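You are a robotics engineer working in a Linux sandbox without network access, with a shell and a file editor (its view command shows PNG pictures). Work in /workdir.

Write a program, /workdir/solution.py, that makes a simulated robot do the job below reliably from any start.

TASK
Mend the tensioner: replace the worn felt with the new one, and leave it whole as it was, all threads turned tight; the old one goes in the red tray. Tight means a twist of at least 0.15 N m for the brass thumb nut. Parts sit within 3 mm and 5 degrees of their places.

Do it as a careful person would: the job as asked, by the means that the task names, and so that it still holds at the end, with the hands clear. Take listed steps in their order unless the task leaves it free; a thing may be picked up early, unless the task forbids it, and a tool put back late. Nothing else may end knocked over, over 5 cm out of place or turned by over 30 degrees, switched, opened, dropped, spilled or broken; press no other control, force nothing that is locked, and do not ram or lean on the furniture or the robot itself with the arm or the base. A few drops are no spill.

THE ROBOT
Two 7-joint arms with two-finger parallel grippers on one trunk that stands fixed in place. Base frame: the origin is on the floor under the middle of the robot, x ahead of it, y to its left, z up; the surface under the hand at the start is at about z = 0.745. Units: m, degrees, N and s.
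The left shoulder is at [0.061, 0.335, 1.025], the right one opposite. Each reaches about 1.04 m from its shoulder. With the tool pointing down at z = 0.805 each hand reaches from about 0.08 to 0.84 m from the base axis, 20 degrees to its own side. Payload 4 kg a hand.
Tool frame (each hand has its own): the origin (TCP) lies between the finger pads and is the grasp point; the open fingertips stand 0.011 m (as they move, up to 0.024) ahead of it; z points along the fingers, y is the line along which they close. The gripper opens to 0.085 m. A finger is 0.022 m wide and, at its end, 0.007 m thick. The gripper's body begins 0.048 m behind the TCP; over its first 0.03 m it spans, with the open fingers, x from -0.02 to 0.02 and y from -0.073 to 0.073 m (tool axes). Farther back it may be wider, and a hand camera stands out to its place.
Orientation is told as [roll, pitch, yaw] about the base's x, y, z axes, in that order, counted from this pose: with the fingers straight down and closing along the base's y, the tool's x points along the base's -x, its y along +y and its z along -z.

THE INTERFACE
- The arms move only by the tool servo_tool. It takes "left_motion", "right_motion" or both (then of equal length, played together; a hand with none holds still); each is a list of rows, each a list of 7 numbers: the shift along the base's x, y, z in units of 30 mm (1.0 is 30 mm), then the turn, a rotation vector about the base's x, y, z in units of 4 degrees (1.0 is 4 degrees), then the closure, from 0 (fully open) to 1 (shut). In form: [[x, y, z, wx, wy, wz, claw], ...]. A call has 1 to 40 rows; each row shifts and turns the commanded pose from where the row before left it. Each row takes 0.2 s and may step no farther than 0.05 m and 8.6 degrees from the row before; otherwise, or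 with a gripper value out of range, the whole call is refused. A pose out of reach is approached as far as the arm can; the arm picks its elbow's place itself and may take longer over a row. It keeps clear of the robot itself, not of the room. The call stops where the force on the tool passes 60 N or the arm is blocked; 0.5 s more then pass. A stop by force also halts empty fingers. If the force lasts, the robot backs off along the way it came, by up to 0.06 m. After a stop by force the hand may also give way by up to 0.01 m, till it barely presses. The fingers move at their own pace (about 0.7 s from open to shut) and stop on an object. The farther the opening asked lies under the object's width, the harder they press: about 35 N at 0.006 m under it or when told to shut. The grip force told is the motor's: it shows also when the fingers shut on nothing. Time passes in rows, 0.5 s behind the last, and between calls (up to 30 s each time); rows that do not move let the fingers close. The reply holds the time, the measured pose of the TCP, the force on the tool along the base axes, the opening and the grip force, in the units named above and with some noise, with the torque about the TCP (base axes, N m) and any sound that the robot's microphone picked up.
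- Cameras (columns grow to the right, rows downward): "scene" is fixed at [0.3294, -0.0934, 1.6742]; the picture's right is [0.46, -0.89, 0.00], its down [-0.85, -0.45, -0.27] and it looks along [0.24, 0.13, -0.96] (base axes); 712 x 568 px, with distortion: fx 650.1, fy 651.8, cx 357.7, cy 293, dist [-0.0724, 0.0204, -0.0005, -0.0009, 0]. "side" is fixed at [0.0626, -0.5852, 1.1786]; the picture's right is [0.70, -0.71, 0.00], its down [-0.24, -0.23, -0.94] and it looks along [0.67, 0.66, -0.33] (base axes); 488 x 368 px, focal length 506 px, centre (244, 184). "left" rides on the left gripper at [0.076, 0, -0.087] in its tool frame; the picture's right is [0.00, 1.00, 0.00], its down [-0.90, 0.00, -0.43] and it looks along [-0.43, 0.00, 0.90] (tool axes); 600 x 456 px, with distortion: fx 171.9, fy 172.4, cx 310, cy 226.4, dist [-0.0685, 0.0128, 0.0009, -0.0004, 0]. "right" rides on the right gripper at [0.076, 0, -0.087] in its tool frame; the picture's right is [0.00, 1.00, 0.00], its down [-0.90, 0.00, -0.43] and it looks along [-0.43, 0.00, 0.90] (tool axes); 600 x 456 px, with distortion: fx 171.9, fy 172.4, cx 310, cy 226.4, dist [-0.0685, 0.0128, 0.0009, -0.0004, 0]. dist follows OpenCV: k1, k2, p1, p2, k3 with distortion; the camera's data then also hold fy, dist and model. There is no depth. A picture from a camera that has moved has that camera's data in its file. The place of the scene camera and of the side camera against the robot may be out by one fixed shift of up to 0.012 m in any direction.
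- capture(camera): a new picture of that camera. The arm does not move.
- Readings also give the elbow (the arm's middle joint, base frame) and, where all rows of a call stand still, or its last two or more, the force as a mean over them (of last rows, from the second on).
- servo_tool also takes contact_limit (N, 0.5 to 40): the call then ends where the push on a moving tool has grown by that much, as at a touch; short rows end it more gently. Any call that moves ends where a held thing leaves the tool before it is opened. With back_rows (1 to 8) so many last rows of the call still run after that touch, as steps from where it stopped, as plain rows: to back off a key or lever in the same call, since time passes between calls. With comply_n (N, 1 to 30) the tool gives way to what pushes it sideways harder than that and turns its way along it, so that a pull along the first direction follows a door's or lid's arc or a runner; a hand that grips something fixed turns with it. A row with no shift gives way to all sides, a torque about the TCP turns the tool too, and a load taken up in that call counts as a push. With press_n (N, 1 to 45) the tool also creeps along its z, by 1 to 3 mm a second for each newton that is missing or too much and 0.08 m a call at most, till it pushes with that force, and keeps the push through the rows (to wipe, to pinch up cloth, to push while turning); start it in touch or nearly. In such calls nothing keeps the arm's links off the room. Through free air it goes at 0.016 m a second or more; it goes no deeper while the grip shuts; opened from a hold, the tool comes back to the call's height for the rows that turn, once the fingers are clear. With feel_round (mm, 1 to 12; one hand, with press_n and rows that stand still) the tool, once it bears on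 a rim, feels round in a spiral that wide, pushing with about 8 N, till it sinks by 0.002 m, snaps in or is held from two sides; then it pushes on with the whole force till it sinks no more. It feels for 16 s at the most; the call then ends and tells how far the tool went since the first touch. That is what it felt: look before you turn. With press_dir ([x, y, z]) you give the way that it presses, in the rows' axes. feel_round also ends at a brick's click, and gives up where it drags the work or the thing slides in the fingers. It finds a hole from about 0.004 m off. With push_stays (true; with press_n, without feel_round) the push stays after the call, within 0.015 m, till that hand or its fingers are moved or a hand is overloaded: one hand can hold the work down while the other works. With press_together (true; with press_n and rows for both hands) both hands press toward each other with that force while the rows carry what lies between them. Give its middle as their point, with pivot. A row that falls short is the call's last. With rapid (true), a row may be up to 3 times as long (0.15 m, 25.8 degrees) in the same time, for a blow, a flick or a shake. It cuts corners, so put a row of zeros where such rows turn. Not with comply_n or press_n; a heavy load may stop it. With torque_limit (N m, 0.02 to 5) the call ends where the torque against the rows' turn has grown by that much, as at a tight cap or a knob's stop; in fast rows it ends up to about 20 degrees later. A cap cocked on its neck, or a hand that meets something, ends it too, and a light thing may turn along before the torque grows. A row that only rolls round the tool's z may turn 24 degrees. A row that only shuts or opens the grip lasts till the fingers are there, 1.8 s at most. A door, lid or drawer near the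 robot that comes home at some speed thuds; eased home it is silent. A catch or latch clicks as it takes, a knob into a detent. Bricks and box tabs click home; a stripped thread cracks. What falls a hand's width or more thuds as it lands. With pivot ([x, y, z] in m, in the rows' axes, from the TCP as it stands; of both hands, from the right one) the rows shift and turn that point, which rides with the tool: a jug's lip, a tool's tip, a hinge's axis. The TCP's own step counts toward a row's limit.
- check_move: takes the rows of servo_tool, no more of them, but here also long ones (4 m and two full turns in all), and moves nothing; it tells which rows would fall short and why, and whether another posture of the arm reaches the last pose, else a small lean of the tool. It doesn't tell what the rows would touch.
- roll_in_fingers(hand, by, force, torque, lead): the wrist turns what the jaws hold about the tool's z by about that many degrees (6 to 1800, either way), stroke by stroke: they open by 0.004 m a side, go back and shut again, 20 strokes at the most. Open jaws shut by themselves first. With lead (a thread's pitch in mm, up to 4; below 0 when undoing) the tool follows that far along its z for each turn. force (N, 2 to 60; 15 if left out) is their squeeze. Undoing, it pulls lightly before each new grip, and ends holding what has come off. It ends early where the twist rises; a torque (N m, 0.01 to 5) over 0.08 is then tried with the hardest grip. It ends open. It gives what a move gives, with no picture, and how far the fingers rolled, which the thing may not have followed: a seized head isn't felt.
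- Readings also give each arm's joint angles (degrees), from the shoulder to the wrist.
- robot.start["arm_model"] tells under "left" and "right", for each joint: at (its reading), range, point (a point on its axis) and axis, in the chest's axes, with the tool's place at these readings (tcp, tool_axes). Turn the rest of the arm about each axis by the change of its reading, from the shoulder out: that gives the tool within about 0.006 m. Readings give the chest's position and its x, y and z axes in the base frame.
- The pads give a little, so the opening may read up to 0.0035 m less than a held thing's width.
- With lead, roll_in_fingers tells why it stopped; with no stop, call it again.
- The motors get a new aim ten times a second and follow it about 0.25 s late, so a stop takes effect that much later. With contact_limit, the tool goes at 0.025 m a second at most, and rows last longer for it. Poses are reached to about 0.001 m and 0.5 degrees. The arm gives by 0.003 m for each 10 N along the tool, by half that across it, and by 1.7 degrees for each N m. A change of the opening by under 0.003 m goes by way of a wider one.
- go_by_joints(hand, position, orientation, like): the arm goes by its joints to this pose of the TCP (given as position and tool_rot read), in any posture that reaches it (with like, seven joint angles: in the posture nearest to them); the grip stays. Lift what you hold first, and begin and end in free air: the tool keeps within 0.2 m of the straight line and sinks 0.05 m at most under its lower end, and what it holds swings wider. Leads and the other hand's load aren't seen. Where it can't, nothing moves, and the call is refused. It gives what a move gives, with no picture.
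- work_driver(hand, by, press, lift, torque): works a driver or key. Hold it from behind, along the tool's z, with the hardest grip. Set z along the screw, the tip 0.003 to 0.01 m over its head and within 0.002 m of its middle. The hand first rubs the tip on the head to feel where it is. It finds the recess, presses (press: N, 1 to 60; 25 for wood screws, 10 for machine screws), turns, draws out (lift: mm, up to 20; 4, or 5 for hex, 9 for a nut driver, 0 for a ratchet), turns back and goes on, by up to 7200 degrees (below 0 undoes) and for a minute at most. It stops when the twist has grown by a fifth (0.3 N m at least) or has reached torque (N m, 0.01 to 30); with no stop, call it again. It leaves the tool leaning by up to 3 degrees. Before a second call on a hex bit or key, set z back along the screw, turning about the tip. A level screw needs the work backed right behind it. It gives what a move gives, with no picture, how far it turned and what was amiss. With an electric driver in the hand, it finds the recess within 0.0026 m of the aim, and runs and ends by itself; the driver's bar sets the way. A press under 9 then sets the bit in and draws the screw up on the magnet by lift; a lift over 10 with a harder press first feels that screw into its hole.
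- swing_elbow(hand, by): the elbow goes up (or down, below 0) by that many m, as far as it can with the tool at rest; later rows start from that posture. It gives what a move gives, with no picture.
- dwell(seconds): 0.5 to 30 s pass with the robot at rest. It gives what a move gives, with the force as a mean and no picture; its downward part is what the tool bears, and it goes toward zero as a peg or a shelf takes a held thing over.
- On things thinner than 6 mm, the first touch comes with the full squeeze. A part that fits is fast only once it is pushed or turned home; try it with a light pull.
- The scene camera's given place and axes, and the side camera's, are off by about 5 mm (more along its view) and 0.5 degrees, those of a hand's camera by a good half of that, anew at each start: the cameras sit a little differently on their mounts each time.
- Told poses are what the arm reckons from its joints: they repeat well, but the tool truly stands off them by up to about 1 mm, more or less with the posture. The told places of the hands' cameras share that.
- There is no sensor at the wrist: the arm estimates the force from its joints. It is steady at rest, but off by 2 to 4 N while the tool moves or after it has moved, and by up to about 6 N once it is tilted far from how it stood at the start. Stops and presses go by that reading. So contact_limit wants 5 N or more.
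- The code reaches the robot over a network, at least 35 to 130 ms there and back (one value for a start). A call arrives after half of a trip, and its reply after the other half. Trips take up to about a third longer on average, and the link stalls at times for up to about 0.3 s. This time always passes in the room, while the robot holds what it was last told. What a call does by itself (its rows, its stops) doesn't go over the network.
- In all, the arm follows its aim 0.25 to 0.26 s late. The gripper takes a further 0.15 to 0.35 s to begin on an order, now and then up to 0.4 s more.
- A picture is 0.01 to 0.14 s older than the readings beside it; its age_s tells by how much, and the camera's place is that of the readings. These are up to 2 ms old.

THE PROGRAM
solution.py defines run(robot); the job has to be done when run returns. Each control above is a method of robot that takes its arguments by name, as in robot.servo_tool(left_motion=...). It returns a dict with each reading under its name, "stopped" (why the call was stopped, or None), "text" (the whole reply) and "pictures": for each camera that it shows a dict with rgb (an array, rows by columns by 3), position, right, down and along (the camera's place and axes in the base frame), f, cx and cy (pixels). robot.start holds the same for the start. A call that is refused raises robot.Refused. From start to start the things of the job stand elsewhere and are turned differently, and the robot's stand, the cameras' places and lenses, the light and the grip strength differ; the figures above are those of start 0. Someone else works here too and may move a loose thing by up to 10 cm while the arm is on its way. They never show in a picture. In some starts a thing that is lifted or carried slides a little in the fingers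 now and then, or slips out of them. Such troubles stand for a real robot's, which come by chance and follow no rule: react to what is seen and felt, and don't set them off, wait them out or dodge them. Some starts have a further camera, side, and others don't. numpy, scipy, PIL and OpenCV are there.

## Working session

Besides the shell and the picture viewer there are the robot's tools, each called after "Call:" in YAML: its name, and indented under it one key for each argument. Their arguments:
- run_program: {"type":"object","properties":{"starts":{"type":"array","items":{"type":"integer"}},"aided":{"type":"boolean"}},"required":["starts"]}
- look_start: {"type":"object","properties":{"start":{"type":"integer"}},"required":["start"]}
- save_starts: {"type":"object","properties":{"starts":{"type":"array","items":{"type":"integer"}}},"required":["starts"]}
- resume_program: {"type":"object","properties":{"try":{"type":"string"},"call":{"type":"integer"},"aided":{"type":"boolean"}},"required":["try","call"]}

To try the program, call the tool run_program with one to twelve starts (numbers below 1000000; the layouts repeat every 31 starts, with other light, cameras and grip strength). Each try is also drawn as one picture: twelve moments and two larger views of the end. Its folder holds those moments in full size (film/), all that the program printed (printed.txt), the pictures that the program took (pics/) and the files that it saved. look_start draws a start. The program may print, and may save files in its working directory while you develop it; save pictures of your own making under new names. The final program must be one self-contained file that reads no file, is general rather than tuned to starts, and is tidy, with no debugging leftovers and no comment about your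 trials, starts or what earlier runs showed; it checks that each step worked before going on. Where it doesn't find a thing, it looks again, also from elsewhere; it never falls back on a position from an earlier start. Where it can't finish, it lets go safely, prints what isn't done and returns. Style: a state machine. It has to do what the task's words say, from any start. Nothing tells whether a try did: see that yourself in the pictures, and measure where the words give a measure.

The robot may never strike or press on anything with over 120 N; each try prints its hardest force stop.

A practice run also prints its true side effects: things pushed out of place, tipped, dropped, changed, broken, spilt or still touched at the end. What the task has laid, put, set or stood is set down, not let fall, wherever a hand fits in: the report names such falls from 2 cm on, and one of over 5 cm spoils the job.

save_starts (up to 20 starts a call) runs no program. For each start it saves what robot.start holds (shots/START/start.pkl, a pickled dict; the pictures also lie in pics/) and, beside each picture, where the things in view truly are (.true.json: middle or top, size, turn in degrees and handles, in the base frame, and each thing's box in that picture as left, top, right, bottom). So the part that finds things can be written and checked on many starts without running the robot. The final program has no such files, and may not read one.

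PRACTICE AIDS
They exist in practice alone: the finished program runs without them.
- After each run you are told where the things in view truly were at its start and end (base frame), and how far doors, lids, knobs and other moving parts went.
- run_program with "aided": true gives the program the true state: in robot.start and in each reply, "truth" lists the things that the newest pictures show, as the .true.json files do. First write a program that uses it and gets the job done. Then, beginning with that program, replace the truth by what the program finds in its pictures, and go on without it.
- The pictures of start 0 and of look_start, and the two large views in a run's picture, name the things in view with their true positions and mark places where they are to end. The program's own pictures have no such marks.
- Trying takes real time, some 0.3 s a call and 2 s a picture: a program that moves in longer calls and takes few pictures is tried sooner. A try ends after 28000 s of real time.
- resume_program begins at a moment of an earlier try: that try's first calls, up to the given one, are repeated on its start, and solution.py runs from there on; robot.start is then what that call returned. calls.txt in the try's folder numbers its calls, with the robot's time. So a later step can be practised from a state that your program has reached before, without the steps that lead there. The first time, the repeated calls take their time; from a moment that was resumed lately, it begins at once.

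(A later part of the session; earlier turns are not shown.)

Call:
run_program:
  starts: [224,225,226,227,228,229,230,231,232,233,234,235]

```text
start 224: the program ran to its end; ended at 512 s after 332 calls; force stops 0; side effects: none; picture: runs/052_start224/film.png
truly, at the start (base frame, m): new felt middle [0.582, 0.291, 0.766], turned -66.0 degrees; sprung pressure disc middle [0.62, 0.06, 0.772], turned -90.0 degrees; brass thumb nut middle [0.62, 0.06, 0.786], turned -90.0 degrees; worn felt middle [0.62, 0.06, 0.762], turned -90.0 degrees; scrap dish top [0.57, -0.17, 0.749], turned -90.0 degrees; red tray middle [0.57, -0.17, 0.755], turned -90.0 degrees; felt holder middle [0.582, 0.291, 0.759], turned -66.0 degrees; coil turns tester middle [0.565, -0.392, 0.802], turned 0.0 degrees
truly, at the end (base frame, m): new felt middle [0.62, 0.06, 0.762], turned -88.0 degrees; sprung pressure disc middle [0.62, 0.059, 0.772], turned -92.0 degrees; brass thumb nut middle [0.62, 0.06, 0.786], turned -15.0 degrees; worn felt middle [0.568, -0.17, 0.752], turned -110.0 degrees; scrap dish top [0.569, -0.171, 0.749], turned -90.0 degrees; red tray middle [0.569, -0.171, 0.755], turned -90.0 degrees; felt holder middle [0.582, 0.291, 0.759], turned -66.0 degrees; tester power slider middle [0.515, -0.47, 0.783], slid to 0.0 (shut 0.0, open 0.018); coil turns tester middle [0.565, -0.392, 0.802], turned 0.0 degrees; tensioner leaflet middle [0.885, 0.115, 0.878], turned -90.0 degrees; blue test button middle [0.589, -0.47, 0.776], slid to -0.0 (shut 0.0, open 0.003)
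truly, parts that move: blue test button slides from 0 (shut) to 3 (open) mm: -0 at the start, -0 to -0 on the way, -0 at the end; tester power slider slides from 0 (shut) to 18 (open) mm: 0 at the start, 0 to 0 on the way, 0 at the end
done: undo the thumb nut
done: take the thumb nut off
done: take the pressure disc off
done: put the worn felt in the tray
done: fit the new felt
done: fit the pressure disc
done: put the thumb nut on
the thumb nut takes a twist of 0.43 N m
the thumb nut takes a twist of 0.45 N m
done: turn the thumb nut tight

start 225: the program ran to its end; ended at 545 s after 330 calls; force stops 0; side effects: none; picture: runs/052_start225/film.png
truly, at the start (base frame, m): new felt middle [0.691, 0.188, 0.766], turned -86.0 degrees; sprung pressure disc middle [0.67, 0.01, 0.772], turned -90.0 degrees; brass thumb nut middle [0.67, 0.01, 0.786], turned -90.0 degrees; worn felt middle [0.67, 0.01, 0.762], turned -90.0 degrees; scrap dish top [0.62, -0.22, 0.749], turned -90.0 degrees; coil turns tester middle [0.615, -0.442, 0.802], turned 0.0 degrees; tester power slider middle [0.565, -0.52, 0.783], slid to 0.0 (shut 0.0, open 0.018); red tray middle [0.62, -0.22, 0.755], turned -90.0 degrees; felt holder middle [0.691, 0.188, 0.759], turned -86.0 degrees; blue test button middle [0.639, -0.52, 0.776], slid to -0.0 (shut 0.0, open 0.003); tensioner leaflet middle [0.872, 0.024, 0.878], turned -100.0 degrees
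truly, at the end (base frame, m): new felt middle [0.67, 0.01, 0.762], turned -101.0 degrees; sprung pressure disc middle [0.669, 0.011, 0.772], turned -91.0 degrees; brass thumb nut middle [0.67, 0.01, 0.786], turned -16.0 degrees; worn felt middle [0.621, -0.212, 0.752], turned -108.0 degrees; scrap dish top [0.62, -0.22, 0.749], turned -90.0 degrees; felt holder middle [0.691, 0.188, 0.759], turned -86.0 degrees; red tray middle [0.62, -0.22, 0.755], turned -90.0 degrees; tensioner leaflet middle [0.872, 0.024, 0.878], turned -100.0 degrees; tester power slider middle [0.565, -0.52, 0.783], slid to 0.0 (shut 0.0, open 0.018); coil turns tester middle [0.615, -0.442, 0.802], turned 0.0 degrees; blue test button middle [0.639, -0.52, 0.776], slid to -0.0 (shut 0.0, open 0.003)
truly, parts that move: tester power slider slides from 0 (shut) to 18 (open) mm: 0 at the start, 0 to 0 on the way, 0 at the end; blue test button slides from 0 (shut) to 3 (open) mm: -0 at the start, -0 to -0 on the way, -0 at the end
done: undo the thumb nut
done: take the thumb nut off
done: take the pressure disc off
done: put the worn felt in the tray
done: fit the new felt
done: fit the pressure disc
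done: put the thumb nut on
the thumb nut takes a twist of 0.42 N m
the thumb nut takes a twist of 0.43 N m
done: turn the thumb nut tight

start 226: the program ran to its end; ended at 535 s after 320 calls; force stops 0; side effects: none; picture: runs/052_start226/film.png
truly, at the start (base frame, m): new felt middle [0.658, 0.296, 0.766], turned -99.0 degrees; sprung pressure disc middle [0.72, 0.11, 0.772], turned -90.0 degrees; brass thumb nut middle [0.72, 0.11, 0.786], turned -90.0 degrees; worn felt middle [0.72, 0.11, 0.762], turned -90.0 degrees; scrap dish top [0.67, -0.12, 0.749], turned -90.0 degrees; felt holder middle [0.658, 0.296, 0.759], turned -99.0 degrees; red tray middle [0.67, -0.12, 0.755], turned -90.0 degrees; coil turns tester middle [0.665, -0.343, 0.802], turned 0.0 degrees
truly, at the end (base frame, m): new felt middle [0.72, 0.109, 0.762], turned -115.0 degrees; sprung pressure disc middle [0.72, 0.111, 0.772], turned -90.0 degrees; brass thumb nut middle [0.72, 0.11, 0.786], turned -126.0 degrees; worn felt middle [0.669, -0.116, 0.752], turned -107.0 degrees; scrap dish top [0.669, -0.12, 0.749], turned -90.0 degrees; felt holder middle [0.658, 0.296, 0.759], turned -99.0 degrees; red tray middle [0.669, -0.12, 0.755], turned -90.0 degrees; tensioner leaflet middle [0.931, 0.069, 0.878], turned -95.0 degrees; tester power slider middle [0.615, -0.42, 0.783], slid to 0.0 (shut 0.0, open 0.018); coil turns tester middle [0.665, -0.343, 0.802], turned 0.0 degrees
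truly, parts that move: tester power slider slides from 0 (shut) to 18 (open) mm: 0 at the start, 0 to 0 on the way, 0 at the end; blue test button slides from 0 (shut) to 3 (open) mm: -0 at the start, -0 to -0 on the way, -0 at the end
done: undo the thumb nut
done: take the thumb nut off
done: take the pressure disc off
done: put the worn felt in the tray
done: fit the new felt
done: fit the pressure disc
done: put the thumb nut on
the thumb nut takes a twist of 0.36 N m
the thumb nut takes a twist of 0.41 N m
done: turn the thumb nut tight

start 227: the program ran to its end; ended at 553 s after 328 calls; force stops 0; side effects: none; picture: runs/052_start227/film.png
truly, at the start (base frame, m): new felt middle [0.571, 0.222, 0.766], turned -85.0 degrees; sprung pressure disc middle [0.67, 0.01, 0.772], turned -90.0 degrees; brass thumb nut middle [0.67, 0.01, 0.786], turned -90.0 degrees; worn felt middle [0.67, 0.01, 0.762], turned -90.0 degrees; scrap dish top [0.62, -0.22, 0.749], turned -90.0 degrees; coil turns tester middle [0.615, -0.442, 0.802], turned 0.0 degrees; tester power slider middle [0.565, -0.52, 0.783], slid to 0.0 (shut 0.0, open 0.018); red tray middle [0.62, -0.22, 0.755], turned -90.0 degrees; blue test button middle [0.639, -0.52, 0.776], slid to -0.0 (shut 0.0, open 0.003); felt holder middle [0.571, 0.222, 0.759], turned -85.0 degrees
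truly, at the end (base frame, m): new felt middle [0.671, 0.01, 0.762], turned -100.0 degrees; sprung pressure disc middle [0.67, 0.011, 0.772], turned -91.0 degrees; brass thumb nut middle [0.67, 0.01, 0.786], turned -16.0 degrees; worn felt middle [0.62, -0.214, 0.752], turned -107.0 degrees; scrap dish top [0.62, -0.22, 0.749], turned -90.0 degrees; felt holder middle [0.571, 0.222, 0.759], turned -85.0 degrees; tensioner leaflet middle [0.846, 0.053, 0.878], turned -96.0 degrees; red tray middle [0.62, -0.22, 0.755], turned -90.0 degrees; tester power slider middle [0.565, -0.52, 0.783], slid to 0.0 (shut 0.0, open 0.018); coil turns tester middle [0.615, -0.442, 0.802], turned 0.0 degrees; blue test button middle [0.639, -0.52, 0.776], slid to -0.0 (shut 0.0, open 0.003)
truly, parts that move: tester power slider slides from 0 (shut) to 18 (open) mm: 0 at the start, 0 to 0 on the way, 0 at the end; blue test button slides from 0 (shut) to 3 (open) mm: -0 at the start, -0 to -0 on the way, -0 at the end
done: undo the thumb nut
done: take the thumb nut off
done: take the pressure disc off
done: put the worn felt in the tray
done: fit the new felt
done: fit the pressure disc
done: put the thumb nut on
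the thumb nut takes a twist of 0.34 N m
the thumb nut takes a twist of 0.40 N m
done: turn the thumb nut tight

start 228: the program ran to its end; ended at 501 s after 321 calls; force stops 0; side effects: none; picture: runs/052_start228/film.png
truly, at the start (base frame, m): new felt middle [0.601, 0.413, 0.766], turned -68.0 degrees; sprung pressure disc middle [0.67, 0.16, 0.772], turned -90.0 degrees; brass thumb nut middle [0.67, 0.16, 0.786], turned -90.0 degrees; scrap dish top [0.62, -0.07, 0.749], turned -90.0 degrees; felt holder middle [0.601, 0.413, 0.759], turned -68.0 degrees; red tray middle [0.62, -0.07, 0.755], turned -90.0 degrees; coil turns tester middle [0.615, -0.292, 0.802], turned 0.0 degrees; tester power slider middle [0.565, -0.37, 0.783], slid to 0.0 (shut 0.0, open 0.018)
truly, at the end (base frame, m): new felt middle [0.67, 0.16, 0.762], turned -90.0 degrees; sprung pressure disc middle [0.67, 0.16, 0.772], turned -89.0 degrees; brass thumb nut middle [0.67, 0.16, 0.786], turned -122.0 degrees; worn felt middle [0.622, -0.07, 0.752], turned -109.0 degrees; scrap dish top [0.622, -0.07, 0.749], turned -90.0 degrees; tensioner leaflet middle [0.853, 0.186, 0.878], turned -101.0 degrees; red tray middle [0.622, -0.07, 0.755], turned -90.0 degrees; felt holder middle [0.601, 0.413, 0.759], turned -68.0 degrees; tester power slider middle [0.565, -0.37, 0.783], slid to 0.0 (shut 0.0, open 0.018); coil turns tester middle [0.615, -0.292, 0.802], turned 0.0 degrees; blue test button middle [0.639, -0.37, 0.776], slid to -0.0 (shut 0.0, open 0.003)
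truly, parts that move: tester power slider slides from 0 (shut) to 18 (open) mm: 0 at the start, 0 to 0 on the way, 0 at the end; blue test button slides from 0 (shut) to 3 (open) mm: -0 at the start, -0 to -0 on the way, -0 at the end
done: undo the thumb nut
done: take the thumb nut off
done: take the pressure disc off
done: put the worn felt in the tray
done: fit the new felt
done: fit the pressure disc
done: put the thumb nut on
the thumb nut takes a twist of 0.41 N m
the thumb nut takes a twist of 0.42 N m
done: turn the thumb nut tight

start 229: the program ran to its end; ended at 543 s after 323 calls; force stops 0; side effects: none; picture: runs/052_start229/film.png
truly, at the start (base frame, m): new felt middle [0.583, 0.422, 0.766], turned -99.0 degrees; sprung pressure disc middle [0.67, 0.16, 0.772], turned -90.0 degrees; brass thumb nut middle [0.67, 0.16, 0.786], turned -90.0 degrees; worn felt middle [0.67, 0.16, 0.762], turned -90.0 degrees; scrap dish top [0.571, 0.222, 0.749], turned -91.0 degrees; red tray middle [0.571, 0.222, 0.755], turned -91.0 degrees; felt holder middle [0.583, 0.422, 0.759], turned -99.0 degrees
truly, at the end (base frame, m): new felt middle [0.67, 0.16, 0.762], turned -124.0 degrees; sprung pressure disc middle [0.67, 0.16, 0.772], turned -89.0 degrees; brass thumb nut middle [0.67, 0.16, 0.786], turned -122.0 degrees; worn felt middle [0.57, 0.222, 0.752], turned -85.0 degrees; scrap dish top [0.573, 0.222, 0.749], turned -91.0 degrees; red tray middle [0.573, 0.222, 0.755], turned -91.0 degrees; tensioner leaflet middle [0.862, 0.132, 0.878], turned -78.0 degrees; felt holder middle [0.583, 0.422, 0.759], turned -99.0 degrees; tester power slider middle [0.565, -0.37, 0.783], slid to 0.0 (shut 0.0, open 0.018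); coil turns tester middle [0.615, -0.293, 0.802], turned 0.0 degrees; blue test button middle [0.639, -0.37, 0.776], slid to -0.0 (shut 0.0, open 0.003)
truly, parts that move: tester power slider slides from 0 (shut) to 18 (open) mm: 0 at the start, 0 to 0 on the way, 0 at the end; blue test button slides from 0 (shut) to 3 (open) mm: -0 at the start, -0 to -0 on the way, -0 at the end
done: undo the thumb nut
done: take the thumb nut off
done: take the pressure disc off
done: put the worn felt in the tray
done: fit the new felt
done: fit the pressure disc
done: put the thumb nut on
the thumb nut takes a twist of 0.34 N m
the thumb nut takes a twist of 0.39 N m
done: turn the thumb nut tight

start 230: the program ran to its end; ended at 602 s after 375 calls; force stops 0; side effects: none; picture: runs/052_start230/film.png
truly, at the start (base frame, m): new felt middle [0.667, 0.282, 0.766], turned -124.0 degrees; sprung pressure disc middle [0.72, 0.06, 0.772], turned -90.0 degrees; brass thumb nut middle [0.72, 0.06, 0.786], turned -90.0 degrees; worn felt middle [0.72, 0.06, 0.762], turned -90.0 degrees; scrap dish top [0.67, -0.17, 0.749], turned -90.0 degrees; coil turns tester middle [0.665, -0.392, 0.802], turned 0.0 degrees; red tray middle [0.67, -0.17, 0.755], turned -90.0 degrees; tester power slider middle [0.615, -0.47, 0.783], slid to 0.0 (shut 0.0, open 0.018); felt holder middle [0.667, 0.282, 0.759], turned -124.0 degrees; blue test button middle [0.689, -0.47, 0.776], slid to -0.0 (shut 0.0, open 0.003)
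truly, at the end (base frame, m): new felt middle [0.72, 0.06, 0.762], turned -143.0 degrees; sprung pressure disc middle [0.719, 0.06, 0.772], turned -90.0 degrees; brass thumb nut middle [0.72, 0.06, 0.786], turned -17.0 degrees; worn felt middle [0.672, -0.166, 0.752], turned -109.0 degrees; scrap dish top [0.671, -0.171, 0.749], turned -90.0 degrees; felt holder middle [0.667, 0.282, 0.759], turned -124.0 degrees; red tray middle [0.671, -0.171, 0.755], turned -90.0 degrees; tensioner leaflet middle [0.913, 0.088, 0.878], turned -89.0 degrees; tester power slider middle [0.615, -0.47, 0.783], slid to 0.0 (shut 0.0, open 0.018); coil turns tester middle [0.665, -0.392, 0.802], turned 0.0 degrees
truly, parts that move: tester power slider slides from 0 (shut) to 18 (open) mm: 0 at the start, 0 to 0 on the way, 0 at the end; blue test button slides from 0 (shut) to 3 (open) mm: -0 at the start, -0 to -0 on the way, -0 at the end
done: undo the thumb nut
the thumb nut slipped out; trying again
the thumb nut slipped out; trying again
done: take the thumb nut off
the pressure disc slipped out; trying again
done: take the pressure disc off
done: put the worn felt in the tray
done: fit the new felt
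the pressure disc slipped out; trying again
done: fit the pressure disc
done: put the thumb nut on
the thumb nut takes a twist of 0.56 N m
the thumb nut takes a twist of 0.51 N m
done: turn the thumb nut tight

start 231: the program ran to its end; ended at 546 s after 334 calls; force stops 0; side effects: none; picture: runs/052_start231/film.png
truly, at the start (base frame, m): new felt middle [0.605, 0.216, 0.766], turned -81.0 degrees; sprung pressure disc middle [0.72, 0.06, 0.772], turned -90.0 degrees; brass thumb nut middle [0.72, 0.06, 0.786], turned -90.0 degrees; worn felt middle [0.72, 0.06, 0.762], turned -90.0 degrees; scrap dish top [0.622, 0.045, 0.749], turned -128.0 degrees; felt holder middle [0.605, 0.216, 0.759], turned -81.0 degrees; red tray middle [0.622, 0.045, 0.755], turned -128.0 degrees; coil turns tester middle [0.665, -0.393, 0.802], turned 0.0 degrees
truly, at the end (base frame, m): new felt middle [0.72, 0.06, 0.762], turned -92.0 degrees; sprung pressure disc middle [0.72, 0.06, 0.772], turned -91.0 degrees; brass thumb nut middle [0.72, 0.06, 0.786], turned -7.0 degrees; worn felt middle [0.619, 0.048, 0.752], turned -95.0 degrees; scrap dish top [0.623, 0.045, 0.749], turned -128.0 degrees; red tray middle [0.623, 0.045, 0.755], turned -128.0 degrees; felt holder middle [0.605, 0.216, 0.759], turned -81.0 degrees; tensioner leaflet middle [0.883, 0.089, 0.878], turned -85.0 degrees; tester power slider middle [0.615, -0.47, 0.783], slid to 0.0 (shut 0.0, open 0.018); coil turns tester middle [0.665, -0.393, 0.802], turned 0.0 degrees
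truly, parts that move: tester power slider slides from 0 (shut) to 18 (open) mm: 0 at the start, 0 to 0 on the way, 0 at the end
done: undo the thumb nut
done: take the thumb nut off
done: take the pressure disc off
done: put the worn felt in the tray
done: fit the new felt
done: fit the pressure disc
done: put the thumb nut on
the thumb nut takes a twist of 0.38 N m
the thumb nut takes a twist of 0.46 N m
done: turn the thumb nut tight

start 232: the program ran to its end; ended at 547 s after 339 calls; force stops 0; side effects: none; picture: runs/052_start232/film.png
truly, at the start (base frame, m): new felt middle [0.563, 0.117, 0.766], turned -115.0 degrees; sprung pressure disc middle [0.67, 0.01, 0.772], turned -90.0 degrees; brass thumb nut middle [0.67, 0.01, 0.786], turned -90.0 degrees; worn felt middle [0.67, 0.01, 0.762], turned -90.0 degrees; scrap dish top [0.62, -0.22, 0.749], turned -90.0 degrees; coil turns tester middle [0.615, -0.442, 0.802], turned 0.0 degrees; felt holder middle [0.563, 0.117, 0.759], turned -115.0 degrees; tester power slider middle [0.565, -0.52, 0.783], slid to 0.0 (shut 0.0, open 0.018); red tray middle [0.62, -0.22, 0.755], turned -90.0 degrees; blue test button middle [0.639, -0.52, 0.776], slid to -0.0 (shut 0.0, open 0.003); tensioner leaflet middle [0.852, -0.008, 0.878], turned -101.0 degrees
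truly, at the end (base frame, m): new felt middle [0.67, 0.01, 0.762], turned -121.0 degrees; sprung pressure disc middle [0.67, 0.011, 0.772], turned -98.0 degrees; brass thumb nut middle [0.67, 0.01, 0.786], turned -23.0 degrees; worn felt middle [0.621, -0.215, 0.752], turned -108.0 degrees; scrap dish top [0.62, -0.22, 0.749], turned -90.0 degrees; felt holder middle [0.563, 0.117, 0.759], turned -115.0 degrees; tensioner leaflet middle [0.852, -0.008, 0.878], turned -101.0 degrees; red tray middle [0.62, -0.22, 0.755], turned -90.0 degrees; tester power slider middle [0.565, -0.52, 0.783], slid to 0.0 (shut 0.0, open 0.018); coil turns tester middle [0.615, -0.442, 0.802], turned 0.0 degrees; blue test button middle [0.639, -0.52, 0.776], slid to -0.0 (shut 0.0, open 0.003)
truly, parts that move: tester power slider slides from 0 (shut) to 18 (open) mm: 0 at the start, 0 to 0 on the way, 0 at the end; blue test button slides from 0 (shut) to 3 (open) mm: -0 at the start, -0 to -0 on the way, -0 at the end
done: undo the thumb nut
done: take the thumb nut off
done: take the pressure disc off
done: put the worn felt in the tray
done: fit the new felt
the pressure disc is not in the fingers; trying again
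done: fit the pressure disc
done: put the thumb nut on
the thumb nut takes a twist of 0.62 N m
the thumb nut takes a twist of 0.65 N m
done: turn the thumb nut tight

start 233: the program ran to its end; ended at 561 s after 330 calls; force stops 0; side effects: none; picture: runs/052_start233/film.png
truly, at the start (base frame, m): new felt middle [0.696, 0.219, 0.766], turned -80.0 degrees; sprung pressure disc middle [0.72, 0.06, 0.772], turned -90.0 degrees; brass thumb nut middle [0.72, 0.06, 0.786], turned -90.0 degrees; scrap dish top [0.67, -0.17, 0.749], turned -90.0 degrees; felt holder middle [0.696, 0.219, 0.759], turned -80.0 degrees; red tray middle [0.67, -0.17, 0.755], turned -90.0 degrees; coil turns tester middle [0.665, -0.392, 0.802], turned 0.0 degrees
truly, at the end (base frame, m): new felt middle [0.72, 0.061, 0.762], turned -92.0 degrees; sprung pressure disc middle [0.719, 0.06, 0.772], turned -91.0 degrees; brass thumb nut middle [0.72, 0.06, 0.786], turned -12.0 degrees; worn felt middle [0.667, -0.165, 0.752], turned -108.0 degrees; scrap dish top [0.668, -0.171, 0.749], turned -90.0 degrees; felt holder middle [0.696, 0.219, 0.759], turned -80.0 degrees; red tray middle [0.668, -0.171, 0.755], turned -90.0 degrees; tensioner leaflet middle [0.939, 0.032, 0.878], turned -101.0 degrees; tester power slider middle [0.615, -0.47, 0.783], slid to 0.0 (shut 0.0, open 0.018); coil turns tester middle [0.665, -0.392, 0.802], turned 0.0 degrees
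truly, parts that move: tester power slider slides from 0 (shut) to 18 (open) mm: 0 at the start, 0 to 0 on the way, 0 at the end; blue test button slides from 0 (shut) to 3 (open) mm: -0 at the start, -0 to -0 on the way, -0 at the end
done: undo the thumb nut
done: take the thumb nut off
done: take the pressure disc off
done: put the worn felt in the tray
done: fit the new felt
done: fit the pressure disc
done: put the thumb nut on
the thumb nut takes a twist of 0.46 N m
the thumb nut takes a twist of 0.52 N m
done: turn the thumb nut tight

start 234: the program ran to its end; ended at 518 s after 322 calls; force stops 0; side effects: none; picture: runs/052_start234/film.png
truly, at the start (base frame, m): new felt middle [0.646, 0.344, 0.766], turned -111.0 degrees; sprung pressure disc middle [0.72, 0.16, 0.772], turned -90.0 degrees; brass thumb nut middle [0.72, 0.16, 0.786], turned -90.0 degrees; scrap dish top [0.67, -0.07, 0.749], turned -90.0 degrees; felt holder middle [0.646, 0.344, 0.759], turned -111.0 degrees; red tray middle [0.67, -0.07, 0.755], turned -90.0 degrees; coil turns tester middle [0.665, -0.293, 0.802], turned 0.0 degrees
truly, at the end (base frame, m): new felt middle [0.72, 0.16, 0.762], turned -127.0 degrees; sprung pressure disc middle [0.72, 0.16, 0.772], turned -89.0 degrees; brass thumb nut middle [0.72, 0.16, 0.786], turned -121.0 degrees; worn felt middle [0.668, -0.067, 0.752], turned -101.0 degrees; scrap dish top [0.671, -0.071, 0.749], turned -90.0 degrees; felt holder middle [0.646, 0.344, 0.759], turned -111.0 degrees; red tray middle [0.671, -0.071, 0.755], turned -90.0 degrees; tensioner leaflet middle [0.912, 0.198, 0.878], turned -75.0 degrees; tester power slider middle [0.615, -0.37, 0.783], slid to 0.0 (shut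 0.0, open 0.018); coil turns tester middle [0.665, -0.293, 0.802], turned 0.0 degrees
truly, parts that move: tester power slider slides from 0 (shut) to 18 (open) mm: 0 at the start, 0 to 0 on the way, 0 at the end; blue test button slides from 0 (shut) to 3 (open) mm: -0 at the start, -0 to -0 on the way, -0 at the end
done: undo the thumb nut
done: take the thumb nut off
done: take the pressure disc off
done: put the worn felt in the tray
done: fit the new felt
done: fit the pressure disc
done: put the thumb nut on
the thumb nut takes a twist of 0.38 N m
the thumb nut takes a twist of 0.39 N m
done: turn the thumb nut tight

start 235: the program ran to its end; ended at 497 s after 320 calls; force stops 0; side effects: none; picture: runs/052_start235/film.png
truly, at the start (base frame, m): new felt middle [0.61, 0.426, 0.766], turned -90.0 degrees; sprung pressure disc middle [0.72, 0.16, 0.772], turned -90.0 degrees; brass thumb nut middle [0.72, 0.16, 0.786], turned -90.0 degrees; worn felt middle [0.72, 0.16, 0.762], turned -90.0 degrees; scrap dish top [0.67, -0.07, 0.749], turned -90.0 degrees; felt holder middle [0.61, 0.426, 0.759], turned -90.0 degrees; coil turns tester middle [0.665, -0.293, 0.802], turned 0.0 degrees; red tray middle [0.67, -0.07, 0.755], turned -90.0 degrees; tester power slider middle [0.615, -0.37, 0.783], slid to 0.0 (shut 0.0, open 0.018)
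truly, at the end (base frame, m): new felt middle [0.72, 0.159, 0.762], turned -114.0 degrees; sprung pressure disc middle [0.72, 0.16, 0.772], turned -89.0 degrees; brass thumb nut middle [0.72, 0.16, 0.786], turned -122.0 degrees; worn felt middle [0.667, -0.068, 0.752], turned -107.0 degrees; scrap dish top [0.669, -0.071, 0.749], turned -90.0 degrees; red tray middle [0.669, -0.071, 0.755], turned -90.0 degrees; tensioner leaflet middle [0.925, 0.137, 0.878], turned -76.0 degrees; felt holder middle [0.61, 0.426, 0.759], turned -90.0 degrees; tester power slider middle [0.615, -0.37, 0.783], slid to 0.0 (shut 0.0, open 0.018); coil turns tester middle [0.665, -0.293, 0.802], turned 0.0 degrees
truly, parts that move: tester power slider slides from 0 (shut) to 18 (open) mm: 0 at the start, 0 to 0 on the way, 0 at the end
done: undo the thumb nut
done: take the thumb nut off
done: take the pressure disc off
done: put the worn felt in the tray
done: fit the new felt
done: fit the pressure disc
done: put the thumb nut on
the thumb nut takes a twist of 0.37 N m
the thumb nut takes a twist of 0.39 N m
done: turn the thumb nut tight
```

View /workdir/runs/052_start230/film.png

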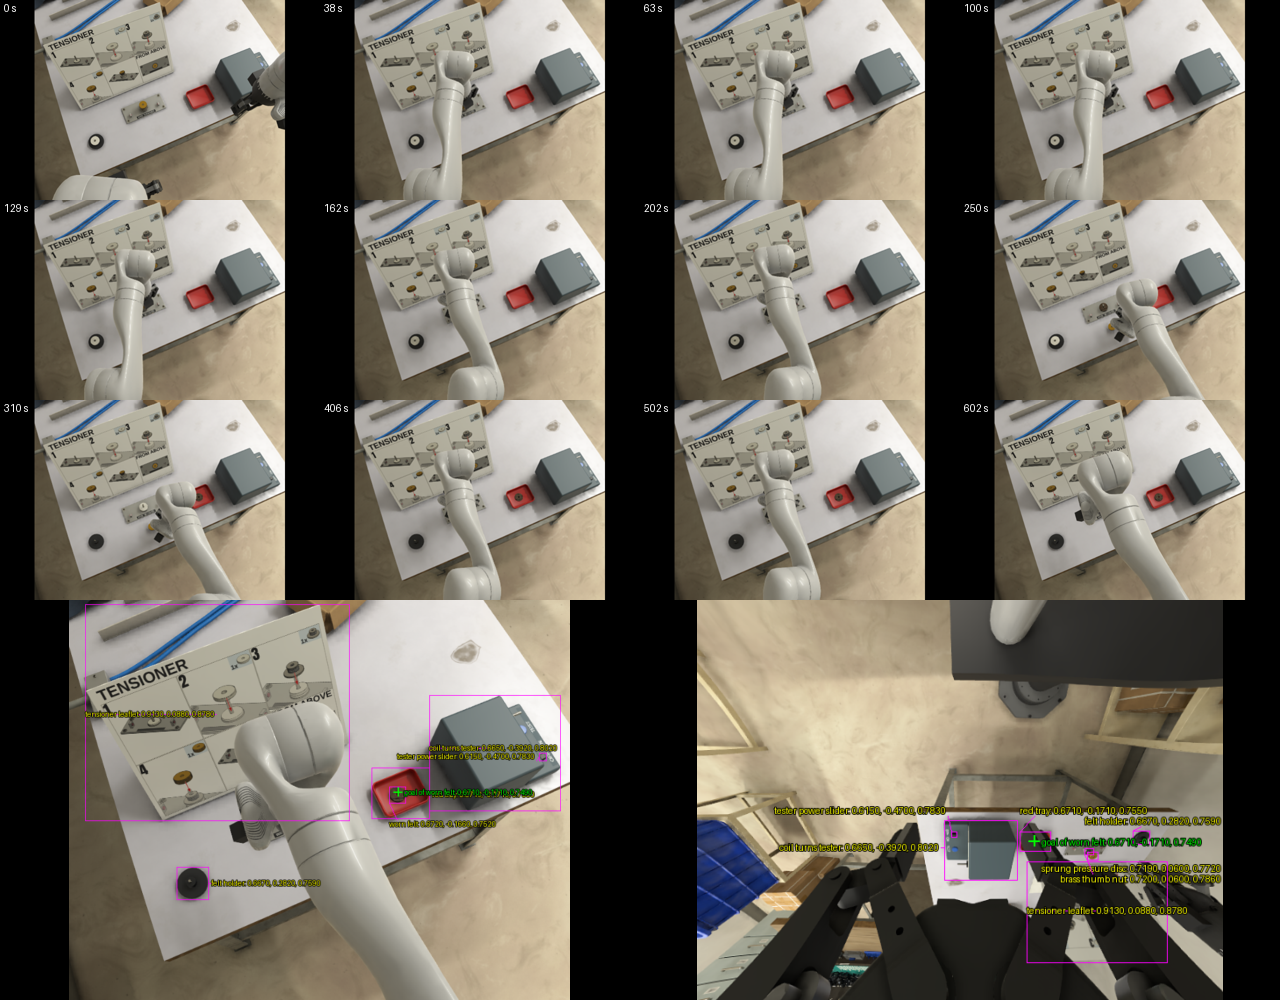

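View /workdir/runs/052_start232/film.png

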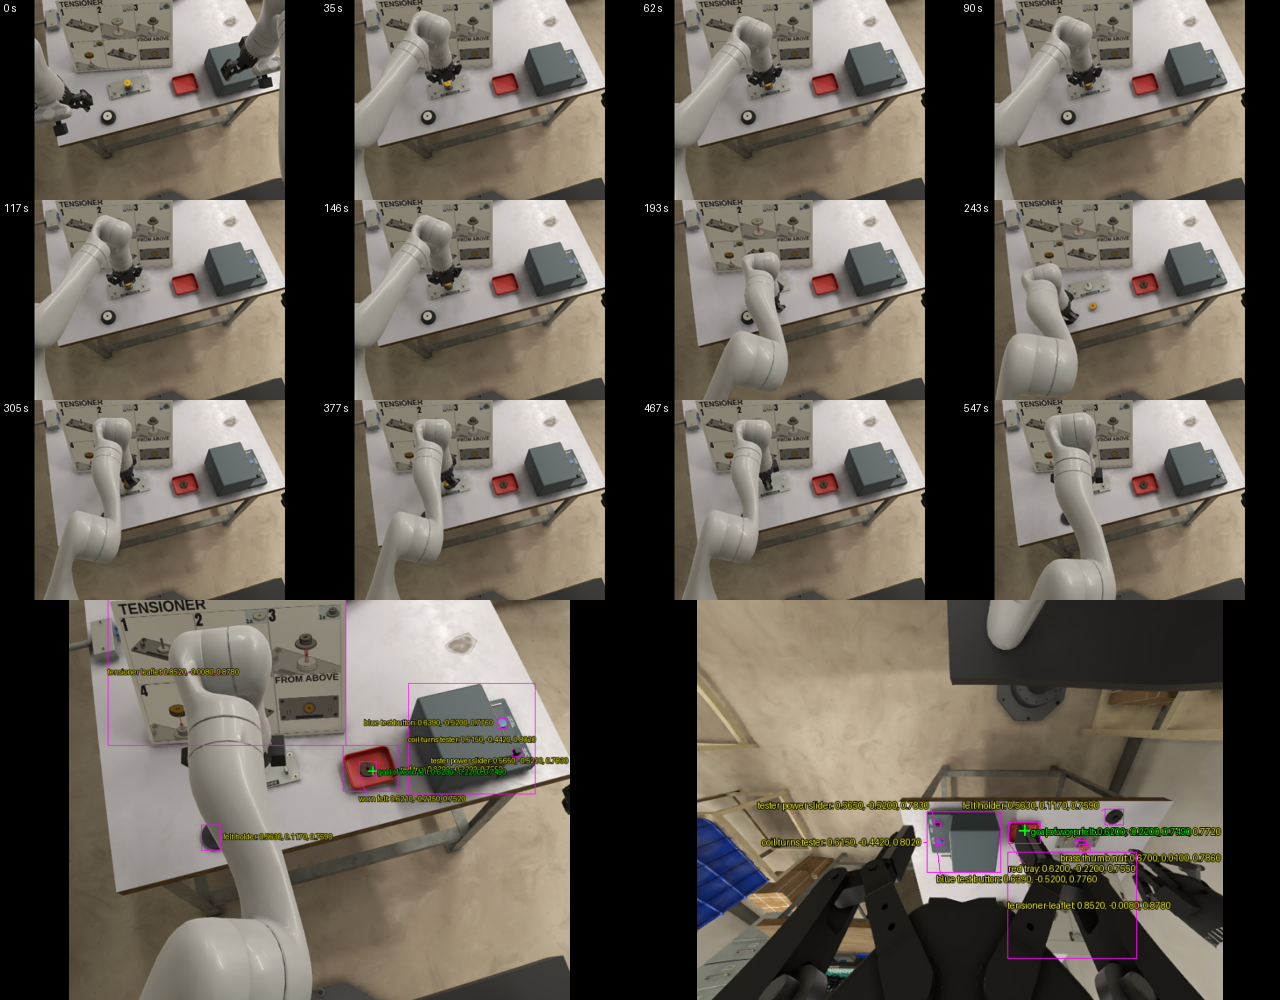

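```bash
cd /workdir && md5sum solution.py final_052.py runs/052_start2{24,35}/solution.py && grep -n "^import\|^from" solution.py && grep -h "trying again\|Stopped" runs/052_*/printed.txt | sort | uniq -c; grep -n -i "start [0-9]\|trial\|earlier run\|truth\|open(" solution.py
```

```text
64259bdfece7297d9f926fe2030b8e1d  solution.py
64259bdfece7297d9f926fe2030b8e1d  final_052.py
64259bdfece7297d9f926fe2030b8e1d  runs/052_start224/solution.py
64259bdfece7297d9f926fe2030b8e1d  runs/052_start235/solution.py
2:from typing import NamedTuple
4:import cv2
5:import numpy as np
6:from scipy.optimize import least_squares
7:from scipy.spatial.transform import Rotation
      1 the pressure disc is not in the fingers; trying again
      2 the pressure disc slipped out; trying again
      2 the thumb nut slipped out; trying again
```

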